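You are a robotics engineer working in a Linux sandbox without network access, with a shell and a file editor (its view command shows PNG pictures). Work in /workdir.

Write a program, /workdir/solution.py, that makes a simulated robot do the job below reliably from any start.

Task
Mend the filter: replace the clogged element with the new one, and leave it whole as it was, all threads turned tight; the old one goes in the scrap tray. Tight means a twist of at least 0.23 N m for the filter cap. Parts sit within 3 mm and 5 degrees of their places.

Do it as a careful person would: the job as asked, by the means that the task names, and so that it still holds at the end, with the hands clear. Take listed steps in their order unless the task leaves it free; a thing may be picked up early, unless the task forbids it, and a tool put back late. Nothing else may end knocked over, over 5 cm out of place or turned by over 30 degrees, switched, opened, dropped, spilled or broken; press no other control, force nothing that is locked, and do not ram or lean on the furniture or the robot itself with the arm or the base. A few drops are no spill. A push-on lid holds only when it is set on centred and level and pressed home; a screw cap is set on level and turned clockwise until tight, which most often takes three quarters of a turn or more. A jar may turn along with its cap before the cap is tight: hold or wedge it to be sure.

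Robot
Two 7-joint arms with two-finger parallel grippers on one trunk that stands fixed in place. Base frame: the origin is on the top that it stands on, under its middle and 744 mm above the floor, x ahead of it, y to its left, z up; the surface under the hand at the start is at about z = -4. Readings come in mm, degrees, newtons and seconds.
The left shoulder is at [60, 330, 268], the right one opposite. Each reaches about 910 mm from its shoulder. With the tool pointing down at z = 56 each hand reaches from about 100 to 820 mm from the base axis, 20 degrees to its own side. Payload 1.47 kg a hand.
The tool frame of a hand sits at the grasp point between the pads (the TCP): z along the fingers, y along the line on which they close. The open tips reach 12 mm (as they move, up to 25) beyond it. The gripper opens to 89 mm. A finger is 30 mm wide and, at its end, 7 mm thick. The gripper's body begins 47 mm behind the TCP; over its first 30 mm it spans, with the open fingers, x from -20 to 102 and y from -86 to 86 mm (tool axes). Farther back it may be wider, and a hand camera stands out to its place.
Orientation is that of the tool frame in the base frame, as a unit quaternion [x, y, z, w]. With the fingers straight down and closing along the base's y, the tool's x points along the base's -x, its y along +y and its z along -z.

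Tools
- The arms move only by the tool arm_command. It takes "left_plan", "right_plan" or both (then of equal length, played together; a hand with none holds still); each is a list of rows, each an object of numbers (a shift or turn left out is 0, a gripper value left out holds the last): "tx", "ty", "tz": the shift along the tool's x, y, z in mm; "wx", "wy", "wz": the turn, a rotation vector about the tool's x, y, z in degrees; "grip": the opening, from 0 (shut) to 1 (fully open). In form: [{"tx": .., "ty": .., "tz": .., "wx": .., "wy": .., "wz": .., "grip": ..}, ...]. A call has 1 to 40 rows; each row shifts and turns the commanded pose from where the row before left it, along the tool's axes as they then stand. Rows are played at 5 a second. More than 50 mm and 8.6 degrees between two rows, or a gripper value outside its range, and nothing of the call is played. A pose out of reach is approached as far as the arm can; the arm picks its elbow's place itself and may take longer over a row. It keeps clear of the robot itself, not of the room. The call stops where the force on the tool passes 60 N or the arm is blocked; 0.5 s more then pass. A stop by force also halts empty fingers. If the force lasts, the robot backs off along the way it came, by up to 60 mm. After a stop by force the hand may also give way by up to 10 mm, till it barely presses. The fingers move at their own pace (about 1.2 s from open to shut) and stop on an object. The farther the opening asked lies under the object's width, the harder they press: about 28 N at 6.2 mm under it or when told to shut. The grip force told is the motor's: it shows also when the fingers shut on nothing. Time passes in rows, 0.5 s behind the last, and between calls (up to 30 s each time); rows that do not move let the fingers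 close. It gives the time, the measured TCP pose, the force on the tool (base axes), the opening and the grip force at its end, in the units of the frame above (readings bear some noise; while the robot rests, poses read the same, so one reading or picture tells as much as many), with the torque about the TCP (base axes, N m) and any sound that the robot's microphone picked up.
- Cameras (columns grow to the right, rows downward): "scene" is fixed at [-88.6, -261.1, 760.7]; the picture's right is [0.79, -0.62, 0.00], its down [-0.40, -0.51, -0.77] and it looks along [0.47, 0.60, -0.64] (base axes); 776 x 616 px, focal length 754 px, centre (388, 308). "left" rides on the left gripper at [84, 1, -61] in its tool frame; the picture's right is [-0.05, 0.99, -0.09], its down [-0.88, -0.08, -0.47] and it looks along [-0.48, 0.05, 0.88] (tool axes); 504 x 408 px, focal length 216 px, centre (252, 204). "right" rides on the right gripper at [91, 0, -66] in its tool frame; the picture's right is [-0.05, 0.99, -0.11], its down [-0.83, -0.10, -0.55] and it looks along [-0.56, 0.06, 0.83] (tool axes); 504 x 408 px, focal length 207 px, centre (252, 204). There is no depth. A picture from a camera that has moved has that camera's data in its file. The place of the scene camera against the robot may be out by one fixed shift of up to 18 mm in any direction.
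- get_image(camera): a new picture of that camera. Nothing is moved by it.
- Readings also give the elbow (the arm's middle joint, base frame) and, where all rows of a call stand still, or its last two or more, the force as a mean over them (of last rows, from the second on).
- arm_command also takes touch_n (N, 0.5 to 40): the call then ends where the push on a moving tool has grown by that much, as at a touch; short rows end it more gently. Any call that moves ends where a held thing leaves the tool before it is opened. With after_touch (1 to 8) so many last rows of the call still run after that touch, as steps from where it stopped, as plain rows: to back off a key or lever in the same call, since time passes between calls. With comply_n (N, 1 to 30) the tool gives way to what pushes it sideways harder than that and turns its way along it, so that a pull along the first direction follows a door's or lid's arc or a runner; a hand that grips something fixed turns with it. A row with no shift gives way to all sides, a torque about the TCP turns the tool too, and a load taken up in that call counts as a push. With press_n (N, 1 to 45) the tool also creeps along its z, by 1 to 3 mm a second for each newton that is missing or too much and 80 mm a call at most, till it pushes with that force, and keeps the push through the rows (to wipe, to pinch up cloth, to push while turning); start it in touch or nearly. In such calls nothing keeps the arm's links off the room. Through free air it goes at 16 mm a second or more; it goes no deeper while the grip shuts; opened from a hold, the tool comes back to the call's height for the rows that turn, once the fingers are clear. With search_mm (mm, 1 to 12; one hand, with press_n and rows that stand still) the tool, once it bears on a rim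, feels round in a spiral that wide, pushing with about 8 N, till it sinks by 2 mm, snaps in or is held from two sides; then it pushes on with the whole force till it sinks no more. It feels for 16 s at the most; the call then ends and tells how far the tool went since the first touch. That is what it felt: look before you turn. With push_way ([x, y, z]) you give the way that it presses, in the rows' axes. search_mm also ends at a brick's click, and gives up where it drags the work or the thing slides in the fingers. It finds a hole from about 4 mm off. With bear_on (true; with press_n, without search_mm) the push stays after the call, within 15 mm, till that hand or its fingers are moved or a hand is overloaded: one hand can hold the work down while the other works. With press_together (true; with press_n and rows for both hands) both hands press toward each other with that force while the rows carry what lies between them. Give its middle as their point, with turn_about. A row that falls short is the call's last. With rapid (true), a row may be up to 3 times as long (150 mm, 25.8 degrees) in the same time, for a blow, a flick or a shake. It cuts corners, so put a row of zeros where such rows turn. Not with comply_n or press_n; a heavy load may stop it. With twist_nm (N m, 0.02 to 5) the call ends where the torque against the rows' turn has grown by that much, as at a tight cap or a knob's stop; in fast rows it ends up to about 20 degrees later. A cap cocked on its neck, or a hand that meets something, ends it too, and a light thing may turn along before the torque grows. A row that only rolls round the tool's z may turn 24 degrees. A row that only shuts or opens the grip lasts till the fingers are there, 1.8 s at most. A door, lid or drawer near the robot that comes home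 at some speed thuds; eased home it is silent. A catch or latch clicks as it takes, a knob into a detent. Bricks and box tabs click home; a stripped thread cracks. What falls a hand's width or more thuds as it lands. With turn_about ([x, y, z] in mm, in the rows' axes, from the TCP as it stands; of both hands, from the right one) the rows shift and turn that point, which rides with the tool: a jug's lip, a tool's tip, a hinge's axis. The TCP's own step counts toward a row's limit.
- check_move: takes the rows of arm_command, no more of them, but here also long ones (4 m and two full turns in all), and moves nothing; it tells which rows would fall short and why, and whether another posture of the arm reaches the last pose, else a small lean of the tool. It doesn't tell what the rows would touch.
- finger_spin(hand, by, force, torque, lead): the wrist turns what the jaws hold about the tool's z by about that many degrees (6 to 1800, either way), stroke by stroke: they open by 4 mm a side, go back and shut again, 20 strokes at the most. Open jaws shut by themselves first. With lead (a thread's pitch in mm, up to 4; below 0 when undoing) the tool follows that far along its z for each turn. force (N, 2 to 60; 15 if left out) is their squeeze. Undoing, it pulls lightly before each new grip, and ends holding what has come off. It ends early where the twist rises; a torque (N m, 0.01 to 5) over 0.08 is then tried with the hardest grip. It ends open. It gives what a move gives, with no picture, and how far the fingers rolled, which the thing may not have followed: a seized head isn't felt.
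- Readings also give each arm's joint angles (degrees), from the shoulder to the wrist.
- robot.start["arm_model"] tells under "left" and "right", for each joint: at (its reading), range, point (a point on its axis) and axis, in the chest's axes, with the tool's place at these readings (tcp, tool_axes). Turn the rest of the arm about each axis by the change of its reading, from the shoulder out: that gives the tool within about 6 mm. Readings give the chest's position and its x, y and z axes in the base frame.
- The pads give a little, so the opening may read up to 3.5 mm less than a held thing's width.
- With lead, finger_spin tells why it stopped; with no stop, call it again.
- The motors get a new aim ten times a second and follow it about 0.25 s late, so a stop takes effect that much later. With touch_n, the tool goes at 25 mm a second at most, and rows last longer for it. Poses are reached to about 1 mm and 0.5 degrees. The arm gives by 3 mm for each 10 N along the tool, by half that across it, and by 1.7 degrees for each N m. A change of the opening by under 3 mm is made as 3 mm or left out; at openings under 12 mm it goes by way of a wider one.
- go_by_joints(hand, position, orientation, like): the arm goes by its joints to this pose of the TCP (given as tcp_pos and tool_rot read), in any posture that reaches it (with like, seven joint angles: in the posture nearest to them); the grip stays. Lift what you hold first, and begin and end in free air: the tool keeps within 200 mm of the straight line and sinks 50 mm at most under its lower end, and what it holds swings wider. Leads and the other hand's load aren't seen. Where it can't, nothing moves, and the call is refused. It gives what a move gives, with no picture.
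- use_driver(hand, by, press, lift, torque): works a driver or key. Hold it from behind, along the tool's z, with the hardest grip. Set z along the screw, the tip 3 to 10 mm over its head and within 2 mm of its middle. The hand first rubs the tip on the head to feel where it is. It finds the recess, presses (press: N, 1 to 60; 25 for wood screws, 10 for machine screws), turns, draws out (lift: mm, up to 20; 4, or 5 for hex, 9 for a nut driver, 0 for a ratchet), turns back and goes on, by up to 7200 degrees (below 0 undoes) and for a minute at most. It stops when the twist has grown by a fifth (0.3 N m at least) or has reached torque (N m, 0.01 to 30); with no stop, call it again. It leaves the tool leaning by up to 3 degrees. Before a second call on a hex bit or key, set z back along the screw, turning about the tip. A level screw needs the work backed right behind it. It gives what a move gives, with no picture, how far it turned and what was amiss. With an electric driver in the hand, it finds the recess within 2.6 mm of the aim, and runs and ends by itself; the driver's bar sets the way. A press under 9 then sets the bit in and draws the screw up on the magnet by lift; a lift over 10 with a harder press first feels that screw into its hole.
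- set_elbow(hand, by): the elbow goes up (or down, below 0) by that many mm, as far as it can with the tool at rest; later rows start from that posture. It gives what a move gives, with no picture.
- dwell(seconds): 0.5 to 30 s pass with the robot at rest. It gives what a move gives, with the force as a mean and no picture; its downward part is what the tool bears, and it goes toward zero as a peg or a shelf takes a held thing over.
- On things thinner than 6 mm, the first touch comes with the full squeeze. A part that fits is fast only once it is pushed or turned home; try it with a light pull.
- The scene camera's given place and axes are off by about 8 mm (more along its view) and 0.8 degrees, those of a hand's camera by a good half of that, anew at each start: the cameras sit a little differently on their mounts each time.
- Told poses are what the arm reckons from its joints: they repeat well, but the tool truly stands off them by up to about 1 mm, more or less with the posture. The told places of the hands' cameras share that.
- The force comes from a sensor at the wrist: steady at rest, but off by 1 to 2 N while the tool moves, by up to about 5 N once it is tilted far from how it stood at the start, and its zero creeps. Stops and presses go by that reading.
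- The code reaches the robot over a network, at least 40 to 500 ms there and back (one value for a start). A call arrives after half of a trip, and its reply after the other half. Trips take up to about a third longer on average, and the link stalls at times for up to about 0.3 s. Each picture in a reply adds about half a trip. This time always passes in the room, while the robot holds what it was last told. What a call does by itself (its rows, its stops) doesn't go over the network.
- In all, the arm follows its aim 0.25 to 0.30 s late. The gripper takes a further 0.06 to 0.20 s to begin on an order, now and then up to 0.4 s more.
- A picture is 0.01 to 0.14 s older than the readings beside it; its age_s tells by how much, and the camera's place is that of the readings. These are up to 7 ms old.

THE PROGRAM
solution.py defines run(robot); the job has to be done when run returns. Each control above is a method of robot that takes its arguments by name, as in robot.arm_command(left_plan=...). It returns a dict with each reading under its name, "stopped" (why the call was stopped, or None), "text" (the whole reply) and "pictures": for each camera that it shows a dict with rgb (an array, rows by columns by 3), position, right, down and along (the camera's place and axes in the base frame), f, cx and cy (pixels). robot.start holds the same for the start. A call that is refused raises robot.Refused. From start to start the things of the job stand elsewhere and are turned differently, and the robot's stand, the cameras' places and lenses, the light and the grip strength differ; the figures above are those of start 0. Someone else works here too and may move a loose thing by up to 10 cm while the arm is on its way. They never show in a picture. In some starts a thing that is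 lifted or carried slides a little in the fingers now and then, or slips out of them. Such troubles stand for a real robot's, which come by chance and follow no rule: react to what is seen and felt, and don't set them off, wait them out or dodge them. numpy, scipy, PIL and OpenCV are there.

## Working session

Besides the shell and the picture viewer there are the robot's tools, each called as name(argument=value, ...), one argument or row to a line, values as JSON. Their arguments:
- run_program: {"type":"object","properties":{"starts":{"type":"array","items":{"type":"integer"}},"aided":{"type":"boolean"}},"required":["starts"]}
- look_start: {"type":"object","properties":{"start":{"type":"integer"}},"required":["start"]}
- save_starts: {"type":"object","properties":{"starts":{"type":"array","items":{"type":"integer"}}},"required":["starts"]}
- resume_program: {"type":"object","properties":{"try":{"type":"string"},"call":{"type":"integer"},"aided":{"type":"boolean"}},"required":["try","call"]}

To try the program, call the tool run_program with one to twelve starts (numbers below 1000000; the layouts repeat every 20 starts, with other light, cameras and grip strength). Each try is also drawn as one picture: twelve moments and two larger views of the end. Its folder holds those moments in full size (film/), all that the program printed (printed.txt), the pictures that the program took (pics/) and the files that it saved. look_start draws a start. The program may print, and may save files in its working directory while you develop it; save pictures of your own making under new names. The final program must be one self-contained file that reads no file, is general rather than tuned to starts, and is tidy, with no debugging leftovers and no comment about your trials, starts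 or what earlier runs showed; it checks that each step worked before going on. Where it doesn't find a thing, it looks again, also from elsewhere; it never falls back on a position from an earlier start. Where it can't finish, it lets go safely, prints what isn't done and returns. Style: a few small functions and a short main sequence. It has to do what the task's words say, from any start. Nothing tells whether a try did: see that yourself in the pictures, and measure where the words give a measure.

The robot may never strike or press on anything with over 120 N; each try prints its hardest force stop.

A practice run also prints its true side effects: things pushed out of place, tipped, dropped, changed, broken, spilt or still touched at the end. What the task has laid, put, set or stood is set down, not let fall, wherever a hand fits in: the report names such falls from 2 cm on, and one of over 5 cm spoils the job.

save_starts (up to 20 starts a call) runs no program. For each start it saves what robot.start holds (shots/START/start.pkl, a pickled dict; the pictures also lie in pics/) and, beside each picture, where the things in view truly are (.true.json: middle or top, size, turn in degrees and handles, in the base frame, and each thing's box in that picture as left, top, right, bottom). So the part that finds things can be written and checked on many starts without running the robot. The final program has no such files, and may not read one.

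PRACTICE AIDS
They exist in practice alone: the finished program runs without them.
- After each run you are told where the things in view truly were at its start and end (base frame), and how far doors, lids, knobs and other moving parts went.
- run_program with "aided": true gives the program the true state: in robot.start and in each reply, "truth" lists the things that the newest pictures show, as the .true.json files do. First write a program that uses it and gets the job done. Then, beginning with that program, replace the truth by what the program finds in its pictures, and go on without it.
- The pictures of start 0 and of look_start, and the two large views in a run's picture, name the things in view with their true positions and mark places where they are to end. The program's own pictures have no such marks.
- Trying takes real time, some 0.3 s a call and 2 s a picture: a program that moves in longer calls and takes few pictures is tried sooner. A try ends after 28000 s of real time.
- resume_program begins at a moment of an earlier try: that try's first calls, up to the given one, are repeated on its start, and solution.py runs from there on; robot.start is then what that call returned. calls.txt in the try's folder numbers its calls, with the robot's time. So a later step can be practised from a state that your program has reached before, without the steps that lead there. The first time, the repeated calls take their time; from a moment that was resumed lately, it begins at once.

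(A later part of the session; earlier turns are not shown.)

View /workdir/pics/m0.png

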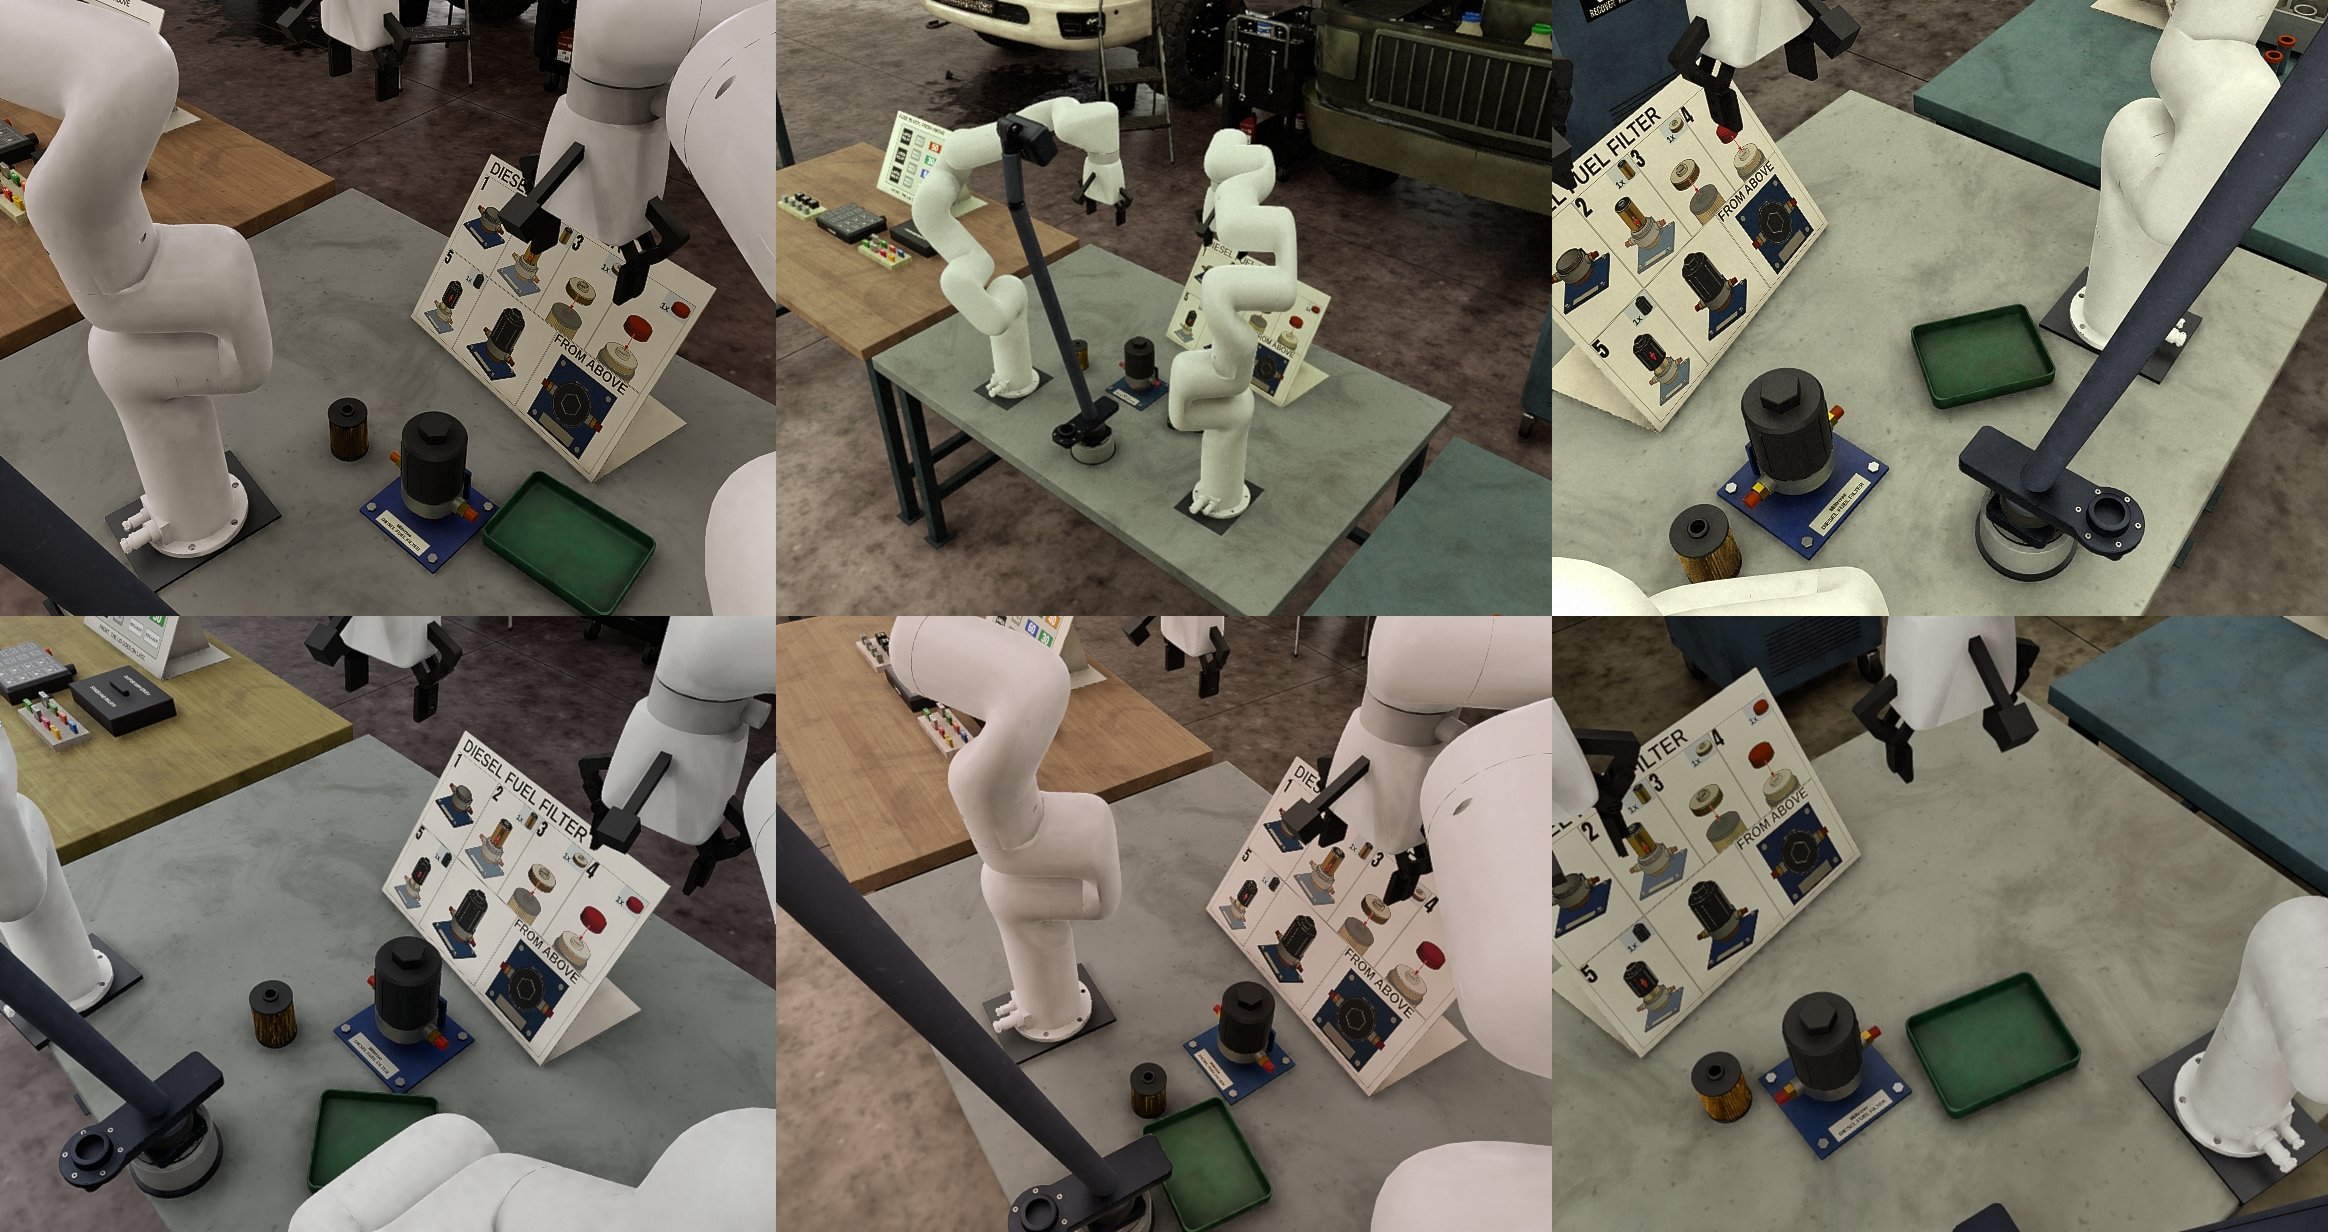

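View /workdir/pics/m6.png

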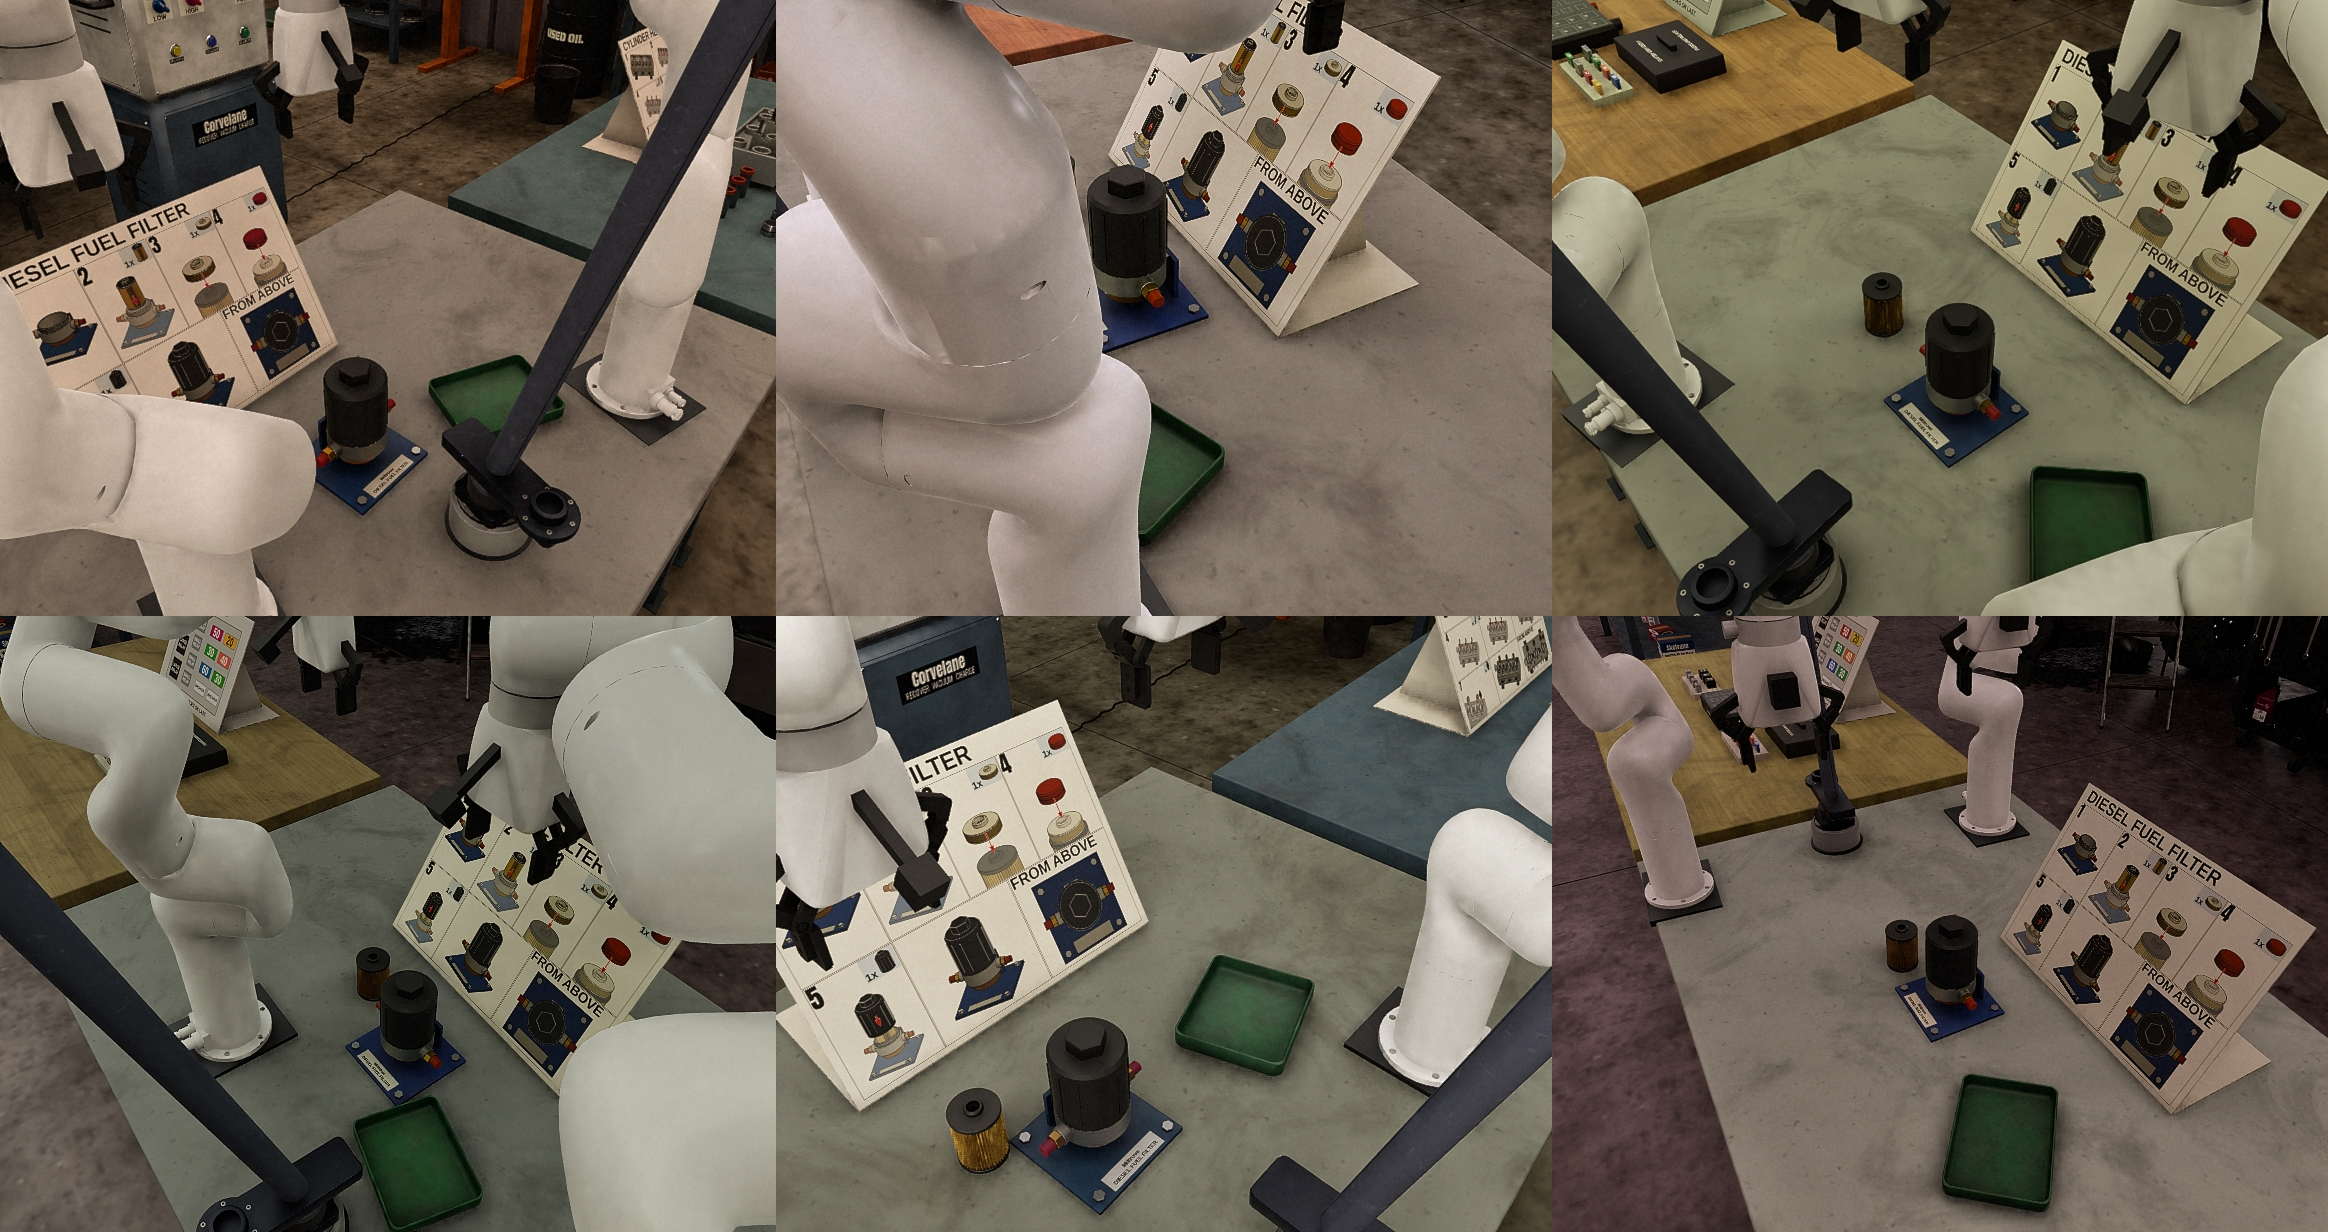

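View /workdir/pics/m12.png

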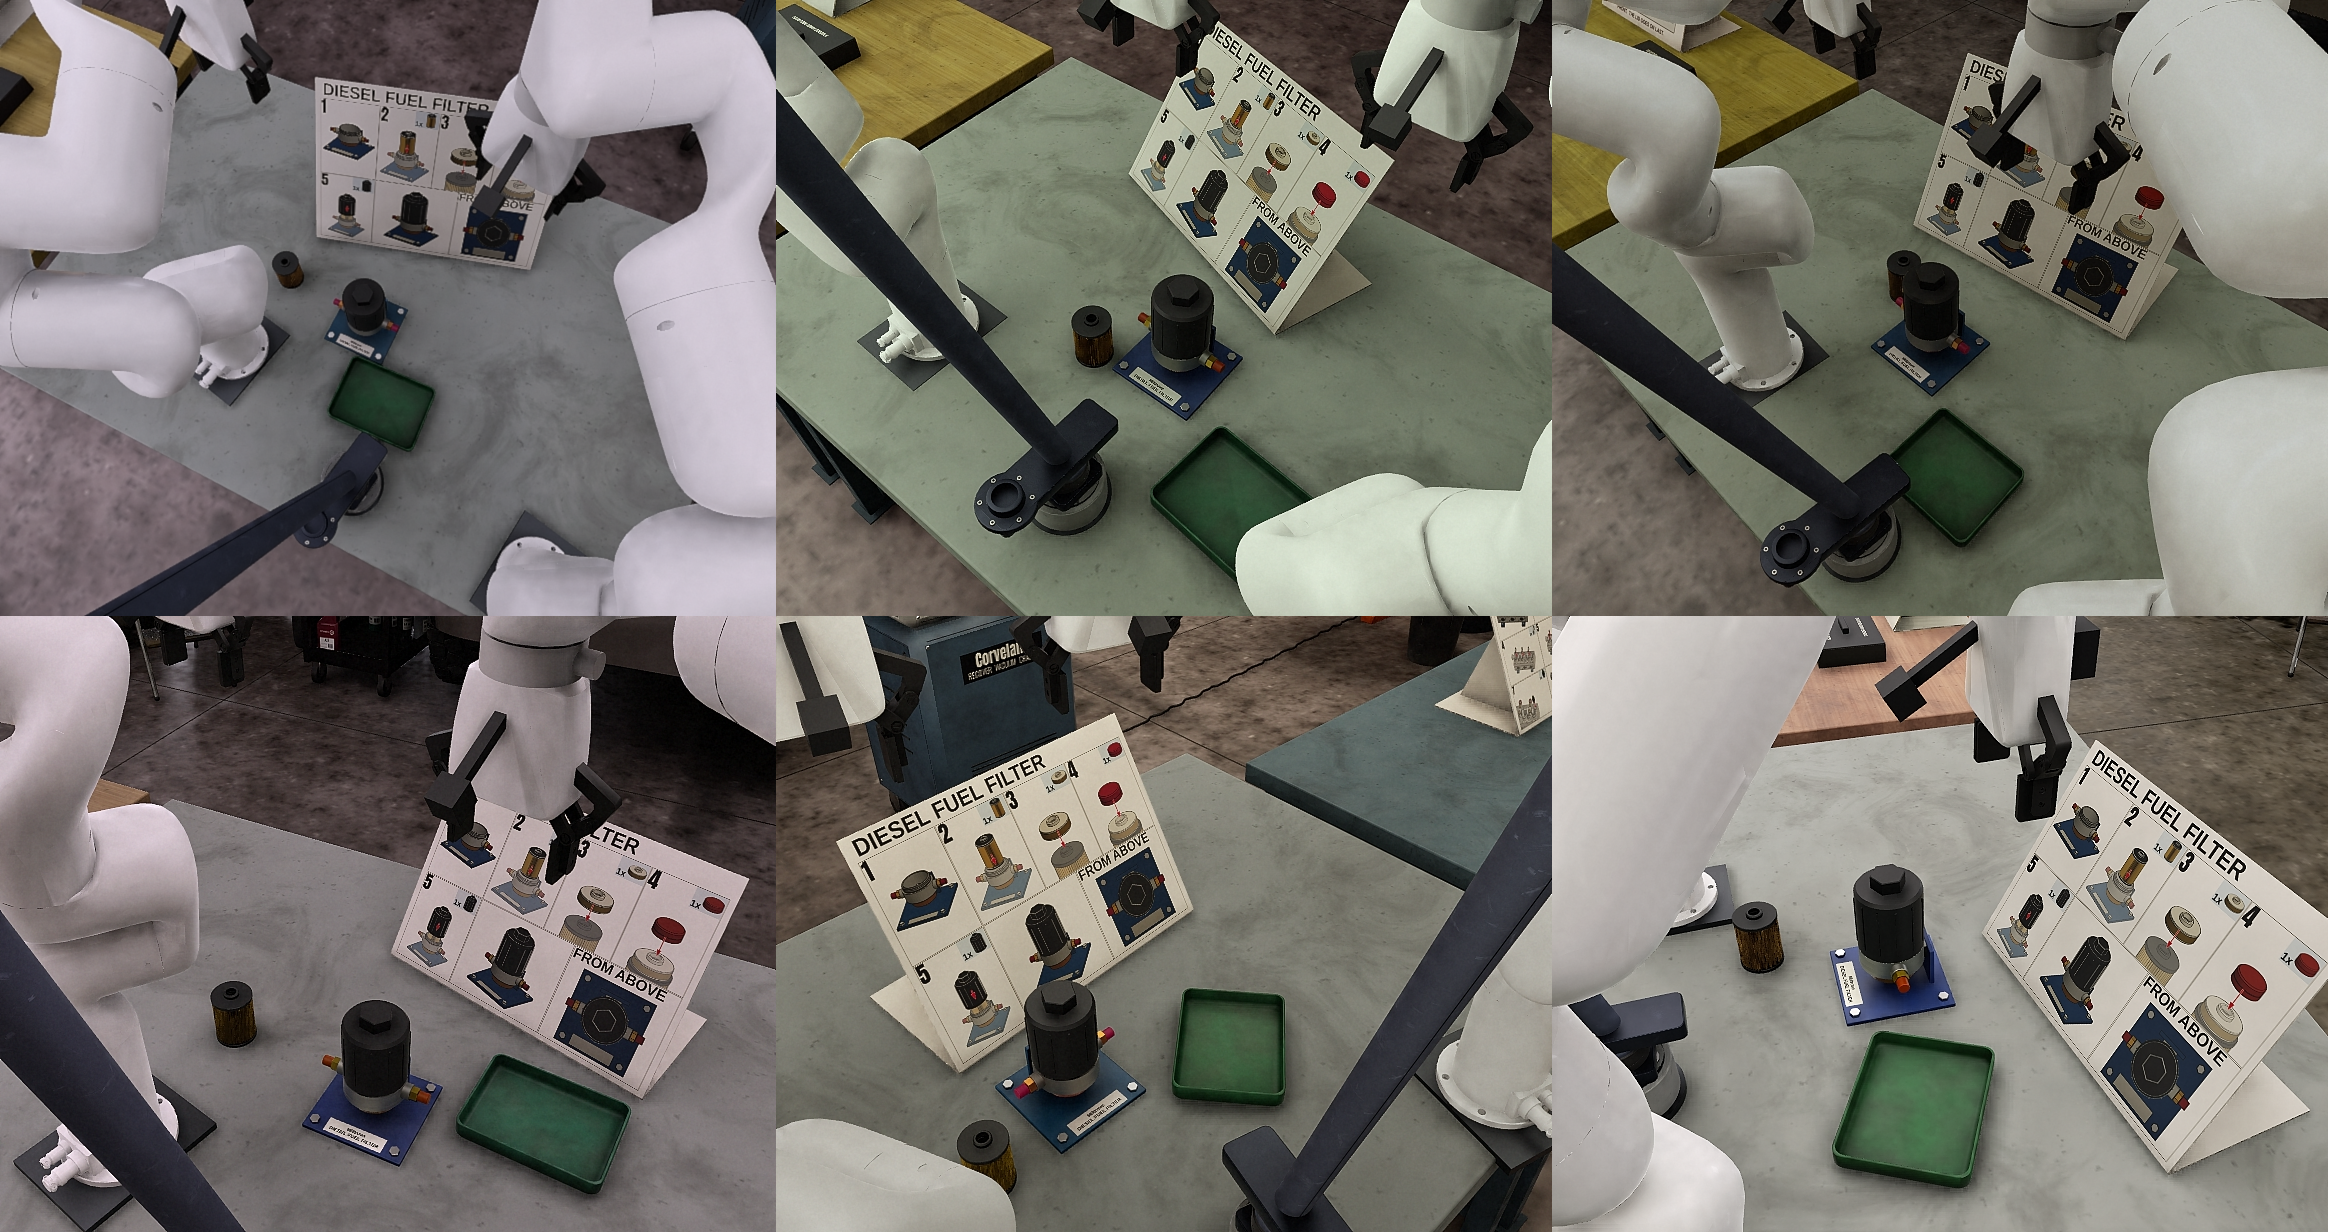

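```bash
cd /workdir && python3 -c "
from PIL import Image
a=Image.open('shots/16/pics/000_scene.png').crop((50,90,430,470)).resize((950,950),Image.LANCZOS)
b=Image.open('shots/10/pics/000_scene.png').crop((150,80,390,320)).resize((950,950),Image.LANCZOS)
W=Image.new('RGB',(1900,950));W.paste(a,(0,0));W.paste(b,(950,0));W.save('pics/leaf.png')
"
```

```text
(no output)
```

View /workdir/pics/leaf.png

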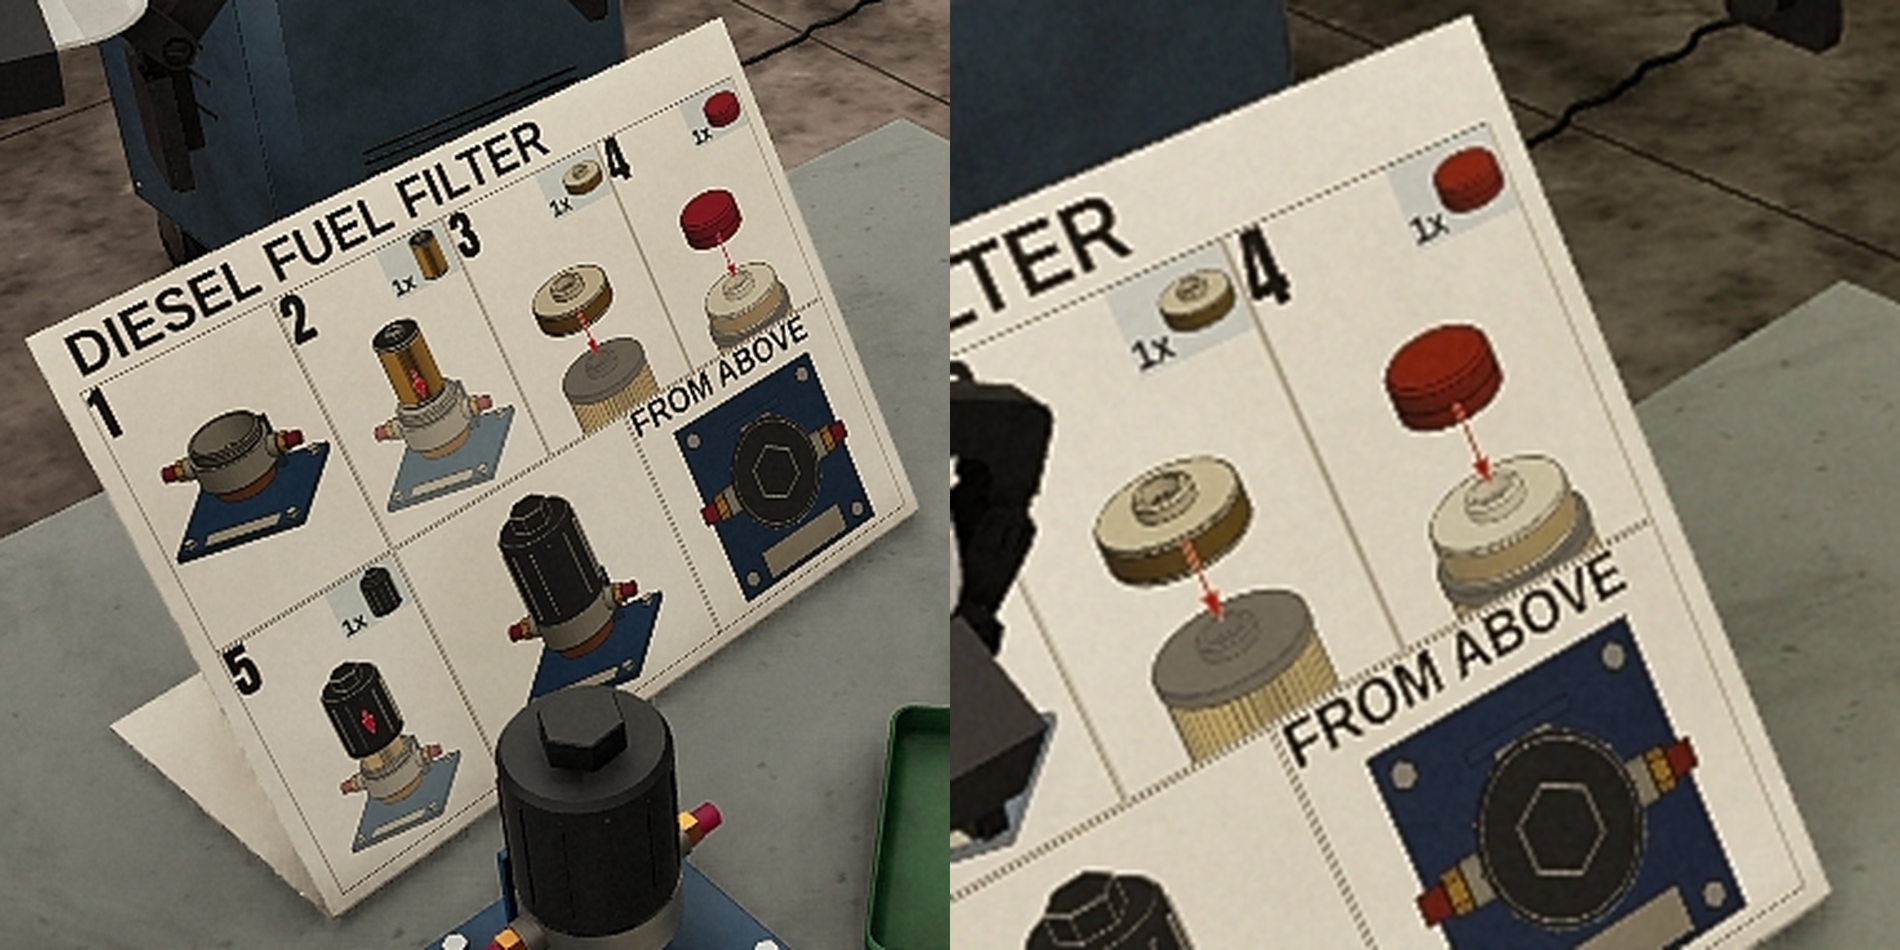

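```bash
mkdir -p /workdir/dev && cd /workdir && cat > dev/lib0.py <<'EOF'
import numpy as np, cv2, pickle, time
from scipy.spatial.transform import Rotation as Rot

def down(yaw, lean=0.0):
    return Rot.from_euler('z', yaw, degrees=True) * Rot.from_quat([0,1,0,0]) * Rot.from_euler('y', lean, degrees=True)

class Hand:
    def __init__(s, robot, side):
        s.robot, s.side = robot, side
        s.n = 0
        s.read(robot.start)
    def read(s, r):
        s.r = r
        if s.side+'_tcp_pos' in r:
            s.pos = np.array(r[s.side+'_tcp_pos'], float)
            s.rot = Rot.from_quat(r[s.side+'_tool_rot'])
        return r
    def show(s, tag):
        r = s.r; p = s.side+'_'
        e = (s.rot*Rot.from_quat([0,1,0,0]).inv()).as_euler('ZYX', degrees=True)
        print(tag, 't', r['t'], 'pos', r[p+'tcp_pos'], 'ypr', e.round(1), 'F', r[p+'force'], 'T', r[p+'wrist_torque'], 'w', r[p+'gripper_width'], r[p+'gripper_force'], 'j7', r[p+'joint angles'][6], 'stop', r['stopped'], {k:v for k,v in r.items() if not k.startswith(('left_','right_','chest')) and k not in('t','text','pictures','truth','stopped','arm_model')})
    def rows(s, pos, rot, step=40, turn=8):
        pos = np.array(pos, float)
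        rv = (s.rot.inv()*rot).as_rotvec(degrees=True)
        n = max(1, int(np.ceil(max(np.linalg.norm(pos-s.pos)/step, np.linalg.norm(rv)/turn))))
        out = []; R = s.rot
        for i in range(n):
            t = R.inv().apply((pos-s.pos)/n)
            out.append(dict(zip(('tx','ty','tz','wx','wy','wz'), map(float, [*t, *(rv/n)]))))
            R = R*Rot.from_rotvec(rv/n, degrees=True)
        return out
    def play(s, rows, **k):
        for i in range(0, len(rows), 40):
            r = s.read(s.robot.arm_command(**{s.side+'_plan': rows[i:i+40]}, **k))
            if r['stopped']: break
        return r
    def go(s, pos, rot=None, step=40, turn=8, **k):
        return s.play(s.rows(pos, s.rot if rot is None else rot, step, turn), **k)
    def grip(s, w):
        return s.play([{'grip': float(np.clip(w/89,0,1))}])
    def pic(s, tag, cam=None):
        cam = cam or s.side
        r = s.robot.get_image(camera=cam)
        p = dict(r['pictures'][cam]); p['tcp']=s.pos; p['rot']=s.rot.as_quat(); p['truth']=r.get('truth'); p['width']=s.r[s.side+'_gripper_width']
        pickle.dump(p, open(f'{tag}.pkl','wb'))
        return r

def things(r):
    t = r['truth']
    if isinstance(t, dict): t = t['things']
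    return {o['name']: o for o in t}
EOF
cat > dev/e1.py <<'EOF'
def run(robot):
    h = Hand(robot, 'right')
    print(robot.start['truth'])
    T = things(robot.start)
    c = np.array(T['filter cap']['centre']); top = T['filter cap']['foot_top_z'][1]; yaw = T['filter cap']['yaw']
    r = h.go([c[0], c[1], top+80], down(0)); print(r['text'], r.keys(), r['pictures'].keys())
    r = h.pic('a0'); print(r['text'], r.keys())
    h.go([c[0], c[1], top+30], down(0)); h.show('a1'); h.pic('a1')
    h.go([c[0], c[1], top+30], down(90)); h.show('a2'); h.pic('a2')
    r = robot.check_move(right_plan=[{'wz': -60}]*6); print(r)
    r = robot.check_move(right_plan=[{'wz': 60}]*6); print(r)
    h.grip(40); h.show('g'); h.pic('a3')
    h.grip(0); h.show('g'); h.pic('a4')
    r = h.go([c[0], c[1], top], touch_n=3, step=2); h.show('touch'); print(r['text'])
    h.pic('s', 'scene')
    h.go([c[0], c[1], top+40]); h.show('up')
EOF
cat dev/lib0.py dev/e1.py > solution.py
```

```text
(no output)
```

run_program(
  starts=[0],
  aided=true,
)

```text
start 0: the program ran to its end; ended at 13 s after 15 calls; force stops 0; side effects: the hand isn't clear of diesel lid; picture: runs/002_start0/film.png
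truly, at the start (base frame, mm): new element middle [270.0, 303.0, 32.0], turned -62.0 degrees; filter cap middle [290.0, 160.0, 103.0], turned 177.0 degrees; diesel scrap top [379.0, 22.0, 0.0], turned -79.0 degrees; scrap tray middle [379.0, 22.0, 8.0], turned -79.0 degrees; leaflet middle [578.0, 256.0, 121.0], turned -94.0 degrees
truly, at the end (base frame, mm): new element middle [270.0, 303.0, 32.0], turned -62.0 degrees; filter cap middle [290.0, 160.0, 103.0], turned 177.0 degrees; diesel scrap top [379.0, 22.0, 0.0], turned -79.0 degrees; scrap tray middle [379.0, 22.0, 8.0], turned -79.0 degrees; leaflet middle [578.0, 256.0, 121.0], turned -94.0 degrees
, 160.0, 103.0], 'size': [74.0, 74.0, 93.0], 'yaw': 177.0, 'tilt': 0, 'foot_top_z': [57.0, 149.0]}, {'name': 'diesel scrap', 'top': [379.0, 22.0, 0.0], 'size': [158.0, 118.0], 'yaw': -79.0}, {'name': 'scrap tray', 'centre': [379.0, 22.0, 8.0], 'size': [164.0, 124.0, 24.0], 'yaw': -79.0, 'tilt': 0, 'foot_top_z': [-4.0, 20.0]}, {'name': 'leaflet', 'centre': [578.0, 256.0, 121.0], 'size': [397.0, 182.0, 251.0], 'yaw': -94.0, 'tilt': 0, 'foot_top_z': [-4.0, 246.0]}], 'pictures': {}}
g t 8.2 pos [289.6, 159.5, 178.3] ypr [90.   0.1 -0.1] F [0.0, -0.1, 0.1] T [0.01, 0.01, 0.0] w 39.5 0.0 j7 -175.4 stop None {"right joints allow a turn about the tool's z of": [360.0, 0.0]}
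g t 9.7 pos [289.6, 159.5, 178.3] ypr [90.   0.1 -0.1] F [-0.1, -0.1, 0.2] T [0.02, -0.02, 0.0] w 0.0 22.5 j7 -175.4 stop None {"right joints allow a turn about the tool's z of": [360.0, 0.0]}
touch t 11.4 pos [289.9, 159.5, 173.8] ypr [90.   0.1 -0.1] F [-0.1, -0.3, 1.0] T [0.0, -0.01, 0.01] w 0.0 21.6 j7 -175.2 stop stopped in row 5 (right hand): the force on the tool changed by as much as was asked; the commanded pose now lies on the row's line, as far along as the tool got {"right joints allow a turn about the tool's z of": [360.0, 0.0], 'stopped in row 5 (right hand)': "the force on the tool changed by as much as was asked; the commanded pose now lies on the row's line, as far along as the tool got"}
t: 11.4
left_tcp_pos: [435.4, 478.9, 406.9]
left_tool_rot: [0.0, 1.0, 0.0, 0.0]
left_force: [0.0, -0.1, 0.0]
left_wrist_torque: [0.02, 0.0, 0.0]
left_gripper_width: 88.8
left_gripper_force: 0.0
left_joint angles: [-54.7, -14.4, 27.4, 100.5, 6.6, 92.3, 152.3]
left_elbow: [64.2, 294.0, 563.2]
right_tcp_pos: [289.9, 159.5, 173.8]
right_tool_rot: [0.707, -0.707, 0.001, 0.0]
right_force: [-0.1, -0.3, 1.0]
right_wrist_torque: [0.0, -0.01, 0.01]
right_gripper_width: 0.0
right_gripper_force: 21.6
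right_joint angles: [4.3, 44.7, 78.3, 102.3, -46.1, 73.2, -175.2]
right_elbow: [268.9, -263.0, 469.0]
right joints allow a turn about the tool's z of: [360.0, 0.0]
chest position: [-0.1, 0.0, 268.1]
chest axes: [[1.0, 0.0, 0.0], [0.0, 1.0, 0.0], [0.0, 0.0, 1.0]]
stopped in row 5 (right hand): the force on the tool changed by as much as was asked; the commanded pose now lies on the row's line, as far along as the tool got
up t 12.6 pos [289.2, 159.7, 189.0] ypr [90.2  0.   0. ] F [0.0, 0.0, -0.1] T [0.0, 0.0, 0.0] w 0.0 23.6 j7 -175.3 stop None {"right joints allow a turn about the tool's z of": [360.0, 0.0]}
```

```bash
cd /workdir && ls -R runs/002_start0 | head -60; cut -c1-600 runs/002_start0/printed.txt | head -60; cat runs/002_start0/calls.txt | cut -c1-200
```

```text
runs/002_start0:
a0.pkl
a1.pkl
a2.pkl
a3.pkl
a4.pkl
calls.txt
film
film.png
pics
printed.txt
s.pkl
solution.py

runs/002_start0/film:
00_0s.png
01_0s.png
02_6s.png
03_6s.png
04_6s.png
05_11s.png
06_11s.png
07_11s.png
08_11s.png
09_11s.png
10_13s.png
11_13s.png

runs/002_start0/pics:
000_left.json
000_left.png
000_right.json
000_right.png
000_scene.json
000_scene.png
002_right.json
002_right.png
004_right.json
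004_right.png
007_right.json
007_right.png
011_right.json
011_right.png
013_right.json
013_right.png
016_scene.json
016_scene.png
[{'name': 'new element', 'centre': [270.0, 303.0, 32.0], 'size': [51.0, 51.0, 73.0], 'yaw': -62.0, 'tilt': 0, 'foot_top_z': [-4.0, 68.0]}, {'name': 'filter cap', 'centre': [290.0, 160.0, 103.0], 'size': [74.0, 74.0, 93.0], 'yaw': 177.0, 'tilt': 0, 'foot_top_z': [57.0, 149.0]}, {'name': 'diesel scrap', 'top': [379.0, 22.0, 0.0], 'size': [158.0, 118.0], 'yaw': -79.0}, {'name': 'scrap tray', 'centre': [379.0, 22.0, 8.0], 'size': [164.0, 124.0, 24.0], 'yaw': -79.0, 'tilt': 0, 'foot_top_z': [-4.0, 20.0]}, {'name': 'leaflet', 'centre': [578.0, 256.0, 121.0], 'size': [397.0, 182.0, 251.0], 'yaw': -94
t: 1.6
left_tcp_pos: [435.3, 478.9, 406.9]
left_tool_rot: [0.0, 1.0, 0.0, 0.0]
left_force: [-0.2, 0.1, 0.3]
left_wrist_torque: [-0.02, -0.02, 0.0]
left_gripper_width: 88.8
left_gripper_force: 0.1
left_joint angles: [-54.7, -14.4, 27.4, 100.5, 6.6, 92.3, 152.3]
left_elbow: [64.2, 294.0, 563.2]
right_tcp_pos: [289.4, 159.7, 229.1]
right_tool_rot: [0.0, 1.0, -0.001, 0.0]
right_force: [-0.1, 0.0, 0.1]
right_wrist_torque: [0.01, 0.0, 0.0]
right_gripper_width: 88.8
right_gripper_force: 0.1
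right_joint angles: [55.6, 13.8, 10.4, 99.7, -2.8, 66.8, -113.2]
right_elbow: [120.0, -224.9, 540.1]
right joints allow a turn about the tool's z of: [290.0, -60.0]
chest position: [-0.1, 0.0, 268.1]
chest axes: [[1.0, 0.0, 0.0], [0.0, 1.0, 0.0], [0.0, 0.0, 1.0]] dict_keys(['stopped', 'text', 't', 'left_tcp_pos', 'left_tool_rot', 'left_force', 'left_wrist_torque', 'left_gripper_width', 'left_gripper_force', 'left_joint angles', 'left_elbow', 'right_tcp_pos', 'right_tool_rot', 'right_force', 'right_wrist_torque', 'right_gripper_width', 'right_gripper_force', 'right_joint angles', 'right_elbow', "right joints allow a turn about the tool's z of", 'chest position', 'chest axes', 'truth', 'pictures']) dict_keys([])
taken dict_keys(['stopped', 'text', 'taken', 'truth', 'pictures'])
a1 t 2.8 pos [290.6, 160.5, 179.4] ypr [0. 0. 0.] F [-0.3, -0.1, 0.1] T [0.02, -0.04, 0.0] w 88.8 0.1 j7 -112.8 stop None {"right joints allow a turn about the tool's z of": [300.0, -60.0]}
a2 t 6.2 pos [289.8, 159.5, 178.5] ypr [90.2  0.  -0.2] F [-0.1, 0.0, 0.1] T [0.01, -0.01, 0.0] w 88.8 0.1 j7 -175.4 stop None {"right joints allow a turn about the tool's z of": [360.0, 0.0]}
{'stopped': None, 'text': 'right hand would fall short: row 1, 2, 3, 4 (row 1: joint 7 at its end (1 is at the shoulder); short by 0.0 mm and 46.0 degrees; another posture of the arm reaches the last pose)', 'right hand would fall short': 'row 1, 2, 3, 4 (row 1: joint 7 at its end (1 is at the shoulder); short by 0.0 mm and 46.0 degrees; another posture of the arm reaches the last pose)', 'truth': [{'name': 'new element', 'centre': [270.0, 303.0, 32.0], 'size': [51.0, 51.0, 73.0], 'yaw': -62.0, 'tilt': 0, 'foot_top_z': [-4.0, 68.0]}, {'name': 'filter cap', 'centre': [290.0, 160.0, 103.0], 'siz
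{'stopped': None, 'text': 'every row is in reach', 'every row is in reach': '', 'truth': [{'name': 'new element', 'centre': [270.0, 303.0, 32.0], 'size': [51.0, 51.0, 73.0], 'yaw': -62.0, 'tilt': 0, 'foot_top_z': [-4.0, 68.0]}, {'name': 'filter cap', 'centre': [290.0, 160.0, 103.0], 'size': [74.0, 74.0, 93.0], 'yaw': 177.0, 'tilt': 0, 'foot_top_z': [57.0, 149.0]}, {'name': 'diesel scrap', 'top': [379.0, 22.0, 0.0], 'size': [158.0, 118.0], 'yaw': -79.0}, {'name': 'scrap tray', 'centre': [379.0, 22.0, 8.0], 'size': [164.0, 124.0, 24.0], 'yaw': -79.0, 'tilt': 0, 'foot_top_z': [-4.0, 20.0]}, {'nam
g t 8.2 pos [289.6, 159.5, 178.3] ypr [90.   0.1 -0.1] F [0.0, -0.1, 0.1] T [0.01, 0.01, 0.0] w 39.5 0.0 j7 -175.4 stop None {"right joints allow a turn about the tool's z of": [360.0, 0.0]}
g t 9.7 pos [289.6, 159.5, 178.3] ypr [90.   0.1 -0.1] F [-0.1, -0.1, 0.2] T [0.02, -0.02, 0.0] w 0.0 22.5 j7 -175.4 stop None {"right joints allow a turn about the tool's z of": [360.0, 0.0]}
touch t 11.4 pos [289.9, 159.5, 173.8] ypr [90.   0.1 -0.1] F [-0.1, -0.3, 1.0] T [0.0, -0.01, 0.01] w 0.0 21.6 j7 -175.2 stop stopped in row 5 (right hand): the force on the tool changed by as much as was asked; the commanded pose now lies on the row's line, as far along as the tool got {"right joints allow a turn about the tool's z of": [360.0, 0.0], 'stopped in row 5 (right hand)': "the force on the tool changed by as much as was asked; the commanded pose now lies on the row's line, as far along as the tool got"}
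t: 11.4
left_tcp_pos: [435.4, 478.9, 406.9]
left_tool_rot: [0.0, 1.0, 0.0, 0.0]
left_force: [0.0, -0.1, 0.0]
left_wrist_torque: [0.02, 0.0, 0.0]
left_gripper_width: 88.8
left_gripper_force: 0.0
left_joint angles: [-54.7, -14.4, 27.4, 100.5, 6.6, 92.3, 152.3]
left_elbow: [64.2, 294.0, 563.2]
right_tcp_pos: [289.9, 159.5, 173.8]
right_tool_rot: [0.707, -0.707, 0.001, 0.0]
right_force: [-0.1, -0.3, 1.0]
right_wrist_torque: [0.0, -0.01, 0.01]
right_gripper_width: 0.0
right_gripper_force: 21.6
right_joint angles: [4.3, 44.7, 78.3, 102.3, -46.1, 73.2, -175.2]
right_elbow: [268.9, -263.0, 469.0]
right joints allow a turn about the tool's z of: [360.0, 0.0]
chest position: [-0.1, 0.0, 268.1]
chest axes: [[1.0, 0.0, 0.0], [0.0, 1.0, 0.0], [0.0, 0.0, 1.0]]
stopped in row 5 (right hand): the force on the tool changed by as much as was asked; the commanded pose now lies on the row's line, as far along as the tool got
up t 12.6 pos [289.2, 159.7, 189.0] ypr [90.2  0.   0. ] F [0.0, 0.0, -0.1] T [0.0, 0.0, 0.0] w 0.0 23.6 j7 -175.3 stop None {"right joints allow a turn about the tool's z of": [360.0, 0.0]}
1 1.6 s arm_command
2 1.7 s get_image
3 2.8 s arm_command
4 2.9 s get_image
5 6.2 s arm_command
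6 6.3 s get_image
7 6.4 s check_move
8 6.5 s check_move
9 8.2 s arm_command
10 8.2 s get_image
11 9.7 s arm_command
12 9.8 s get_image
13 11.4 s arm_command
14 11.5 s get_image
15 12.6 s arm_command
```

```bash
cd /workdir && cat > dev/mont.py <<'EOF'
import sys
from PIL import Image, ImageDraw
# usage: mont.py out cols scale files...
out, cols, sc = sys.argv[1], int(sys.argv[2]), float(sys.argv[3]); fs = sys.argv[4:]
ims=[Image.open(f).convert('RGB') for f in fs]
w,h=int(504*sc),int(408*sc)
W=Image.new('RGB',(w*cols,h*((len(ims)+cols-1)//cols)))
for i,(f,im) in enumerate(zip(fs,ims)):
    im=im.resize((w,h),Image.LANCZOS); ImageDraw.Draw(im).text((3,3),f.replace('runs/','').replace('pics/','')[-40:],fill=(255,255,0))
    W.paste(im,(w*(i%cols),h*(i//cols)))
W.save(out)
EOF
python3 dev/mont.py pics/t.png 3 1.2 runs/002_start0/pics/0{02,04,07,11,13}_right.png runs/002_start0/pics/016_scene.png
```

```text
(no output)
```

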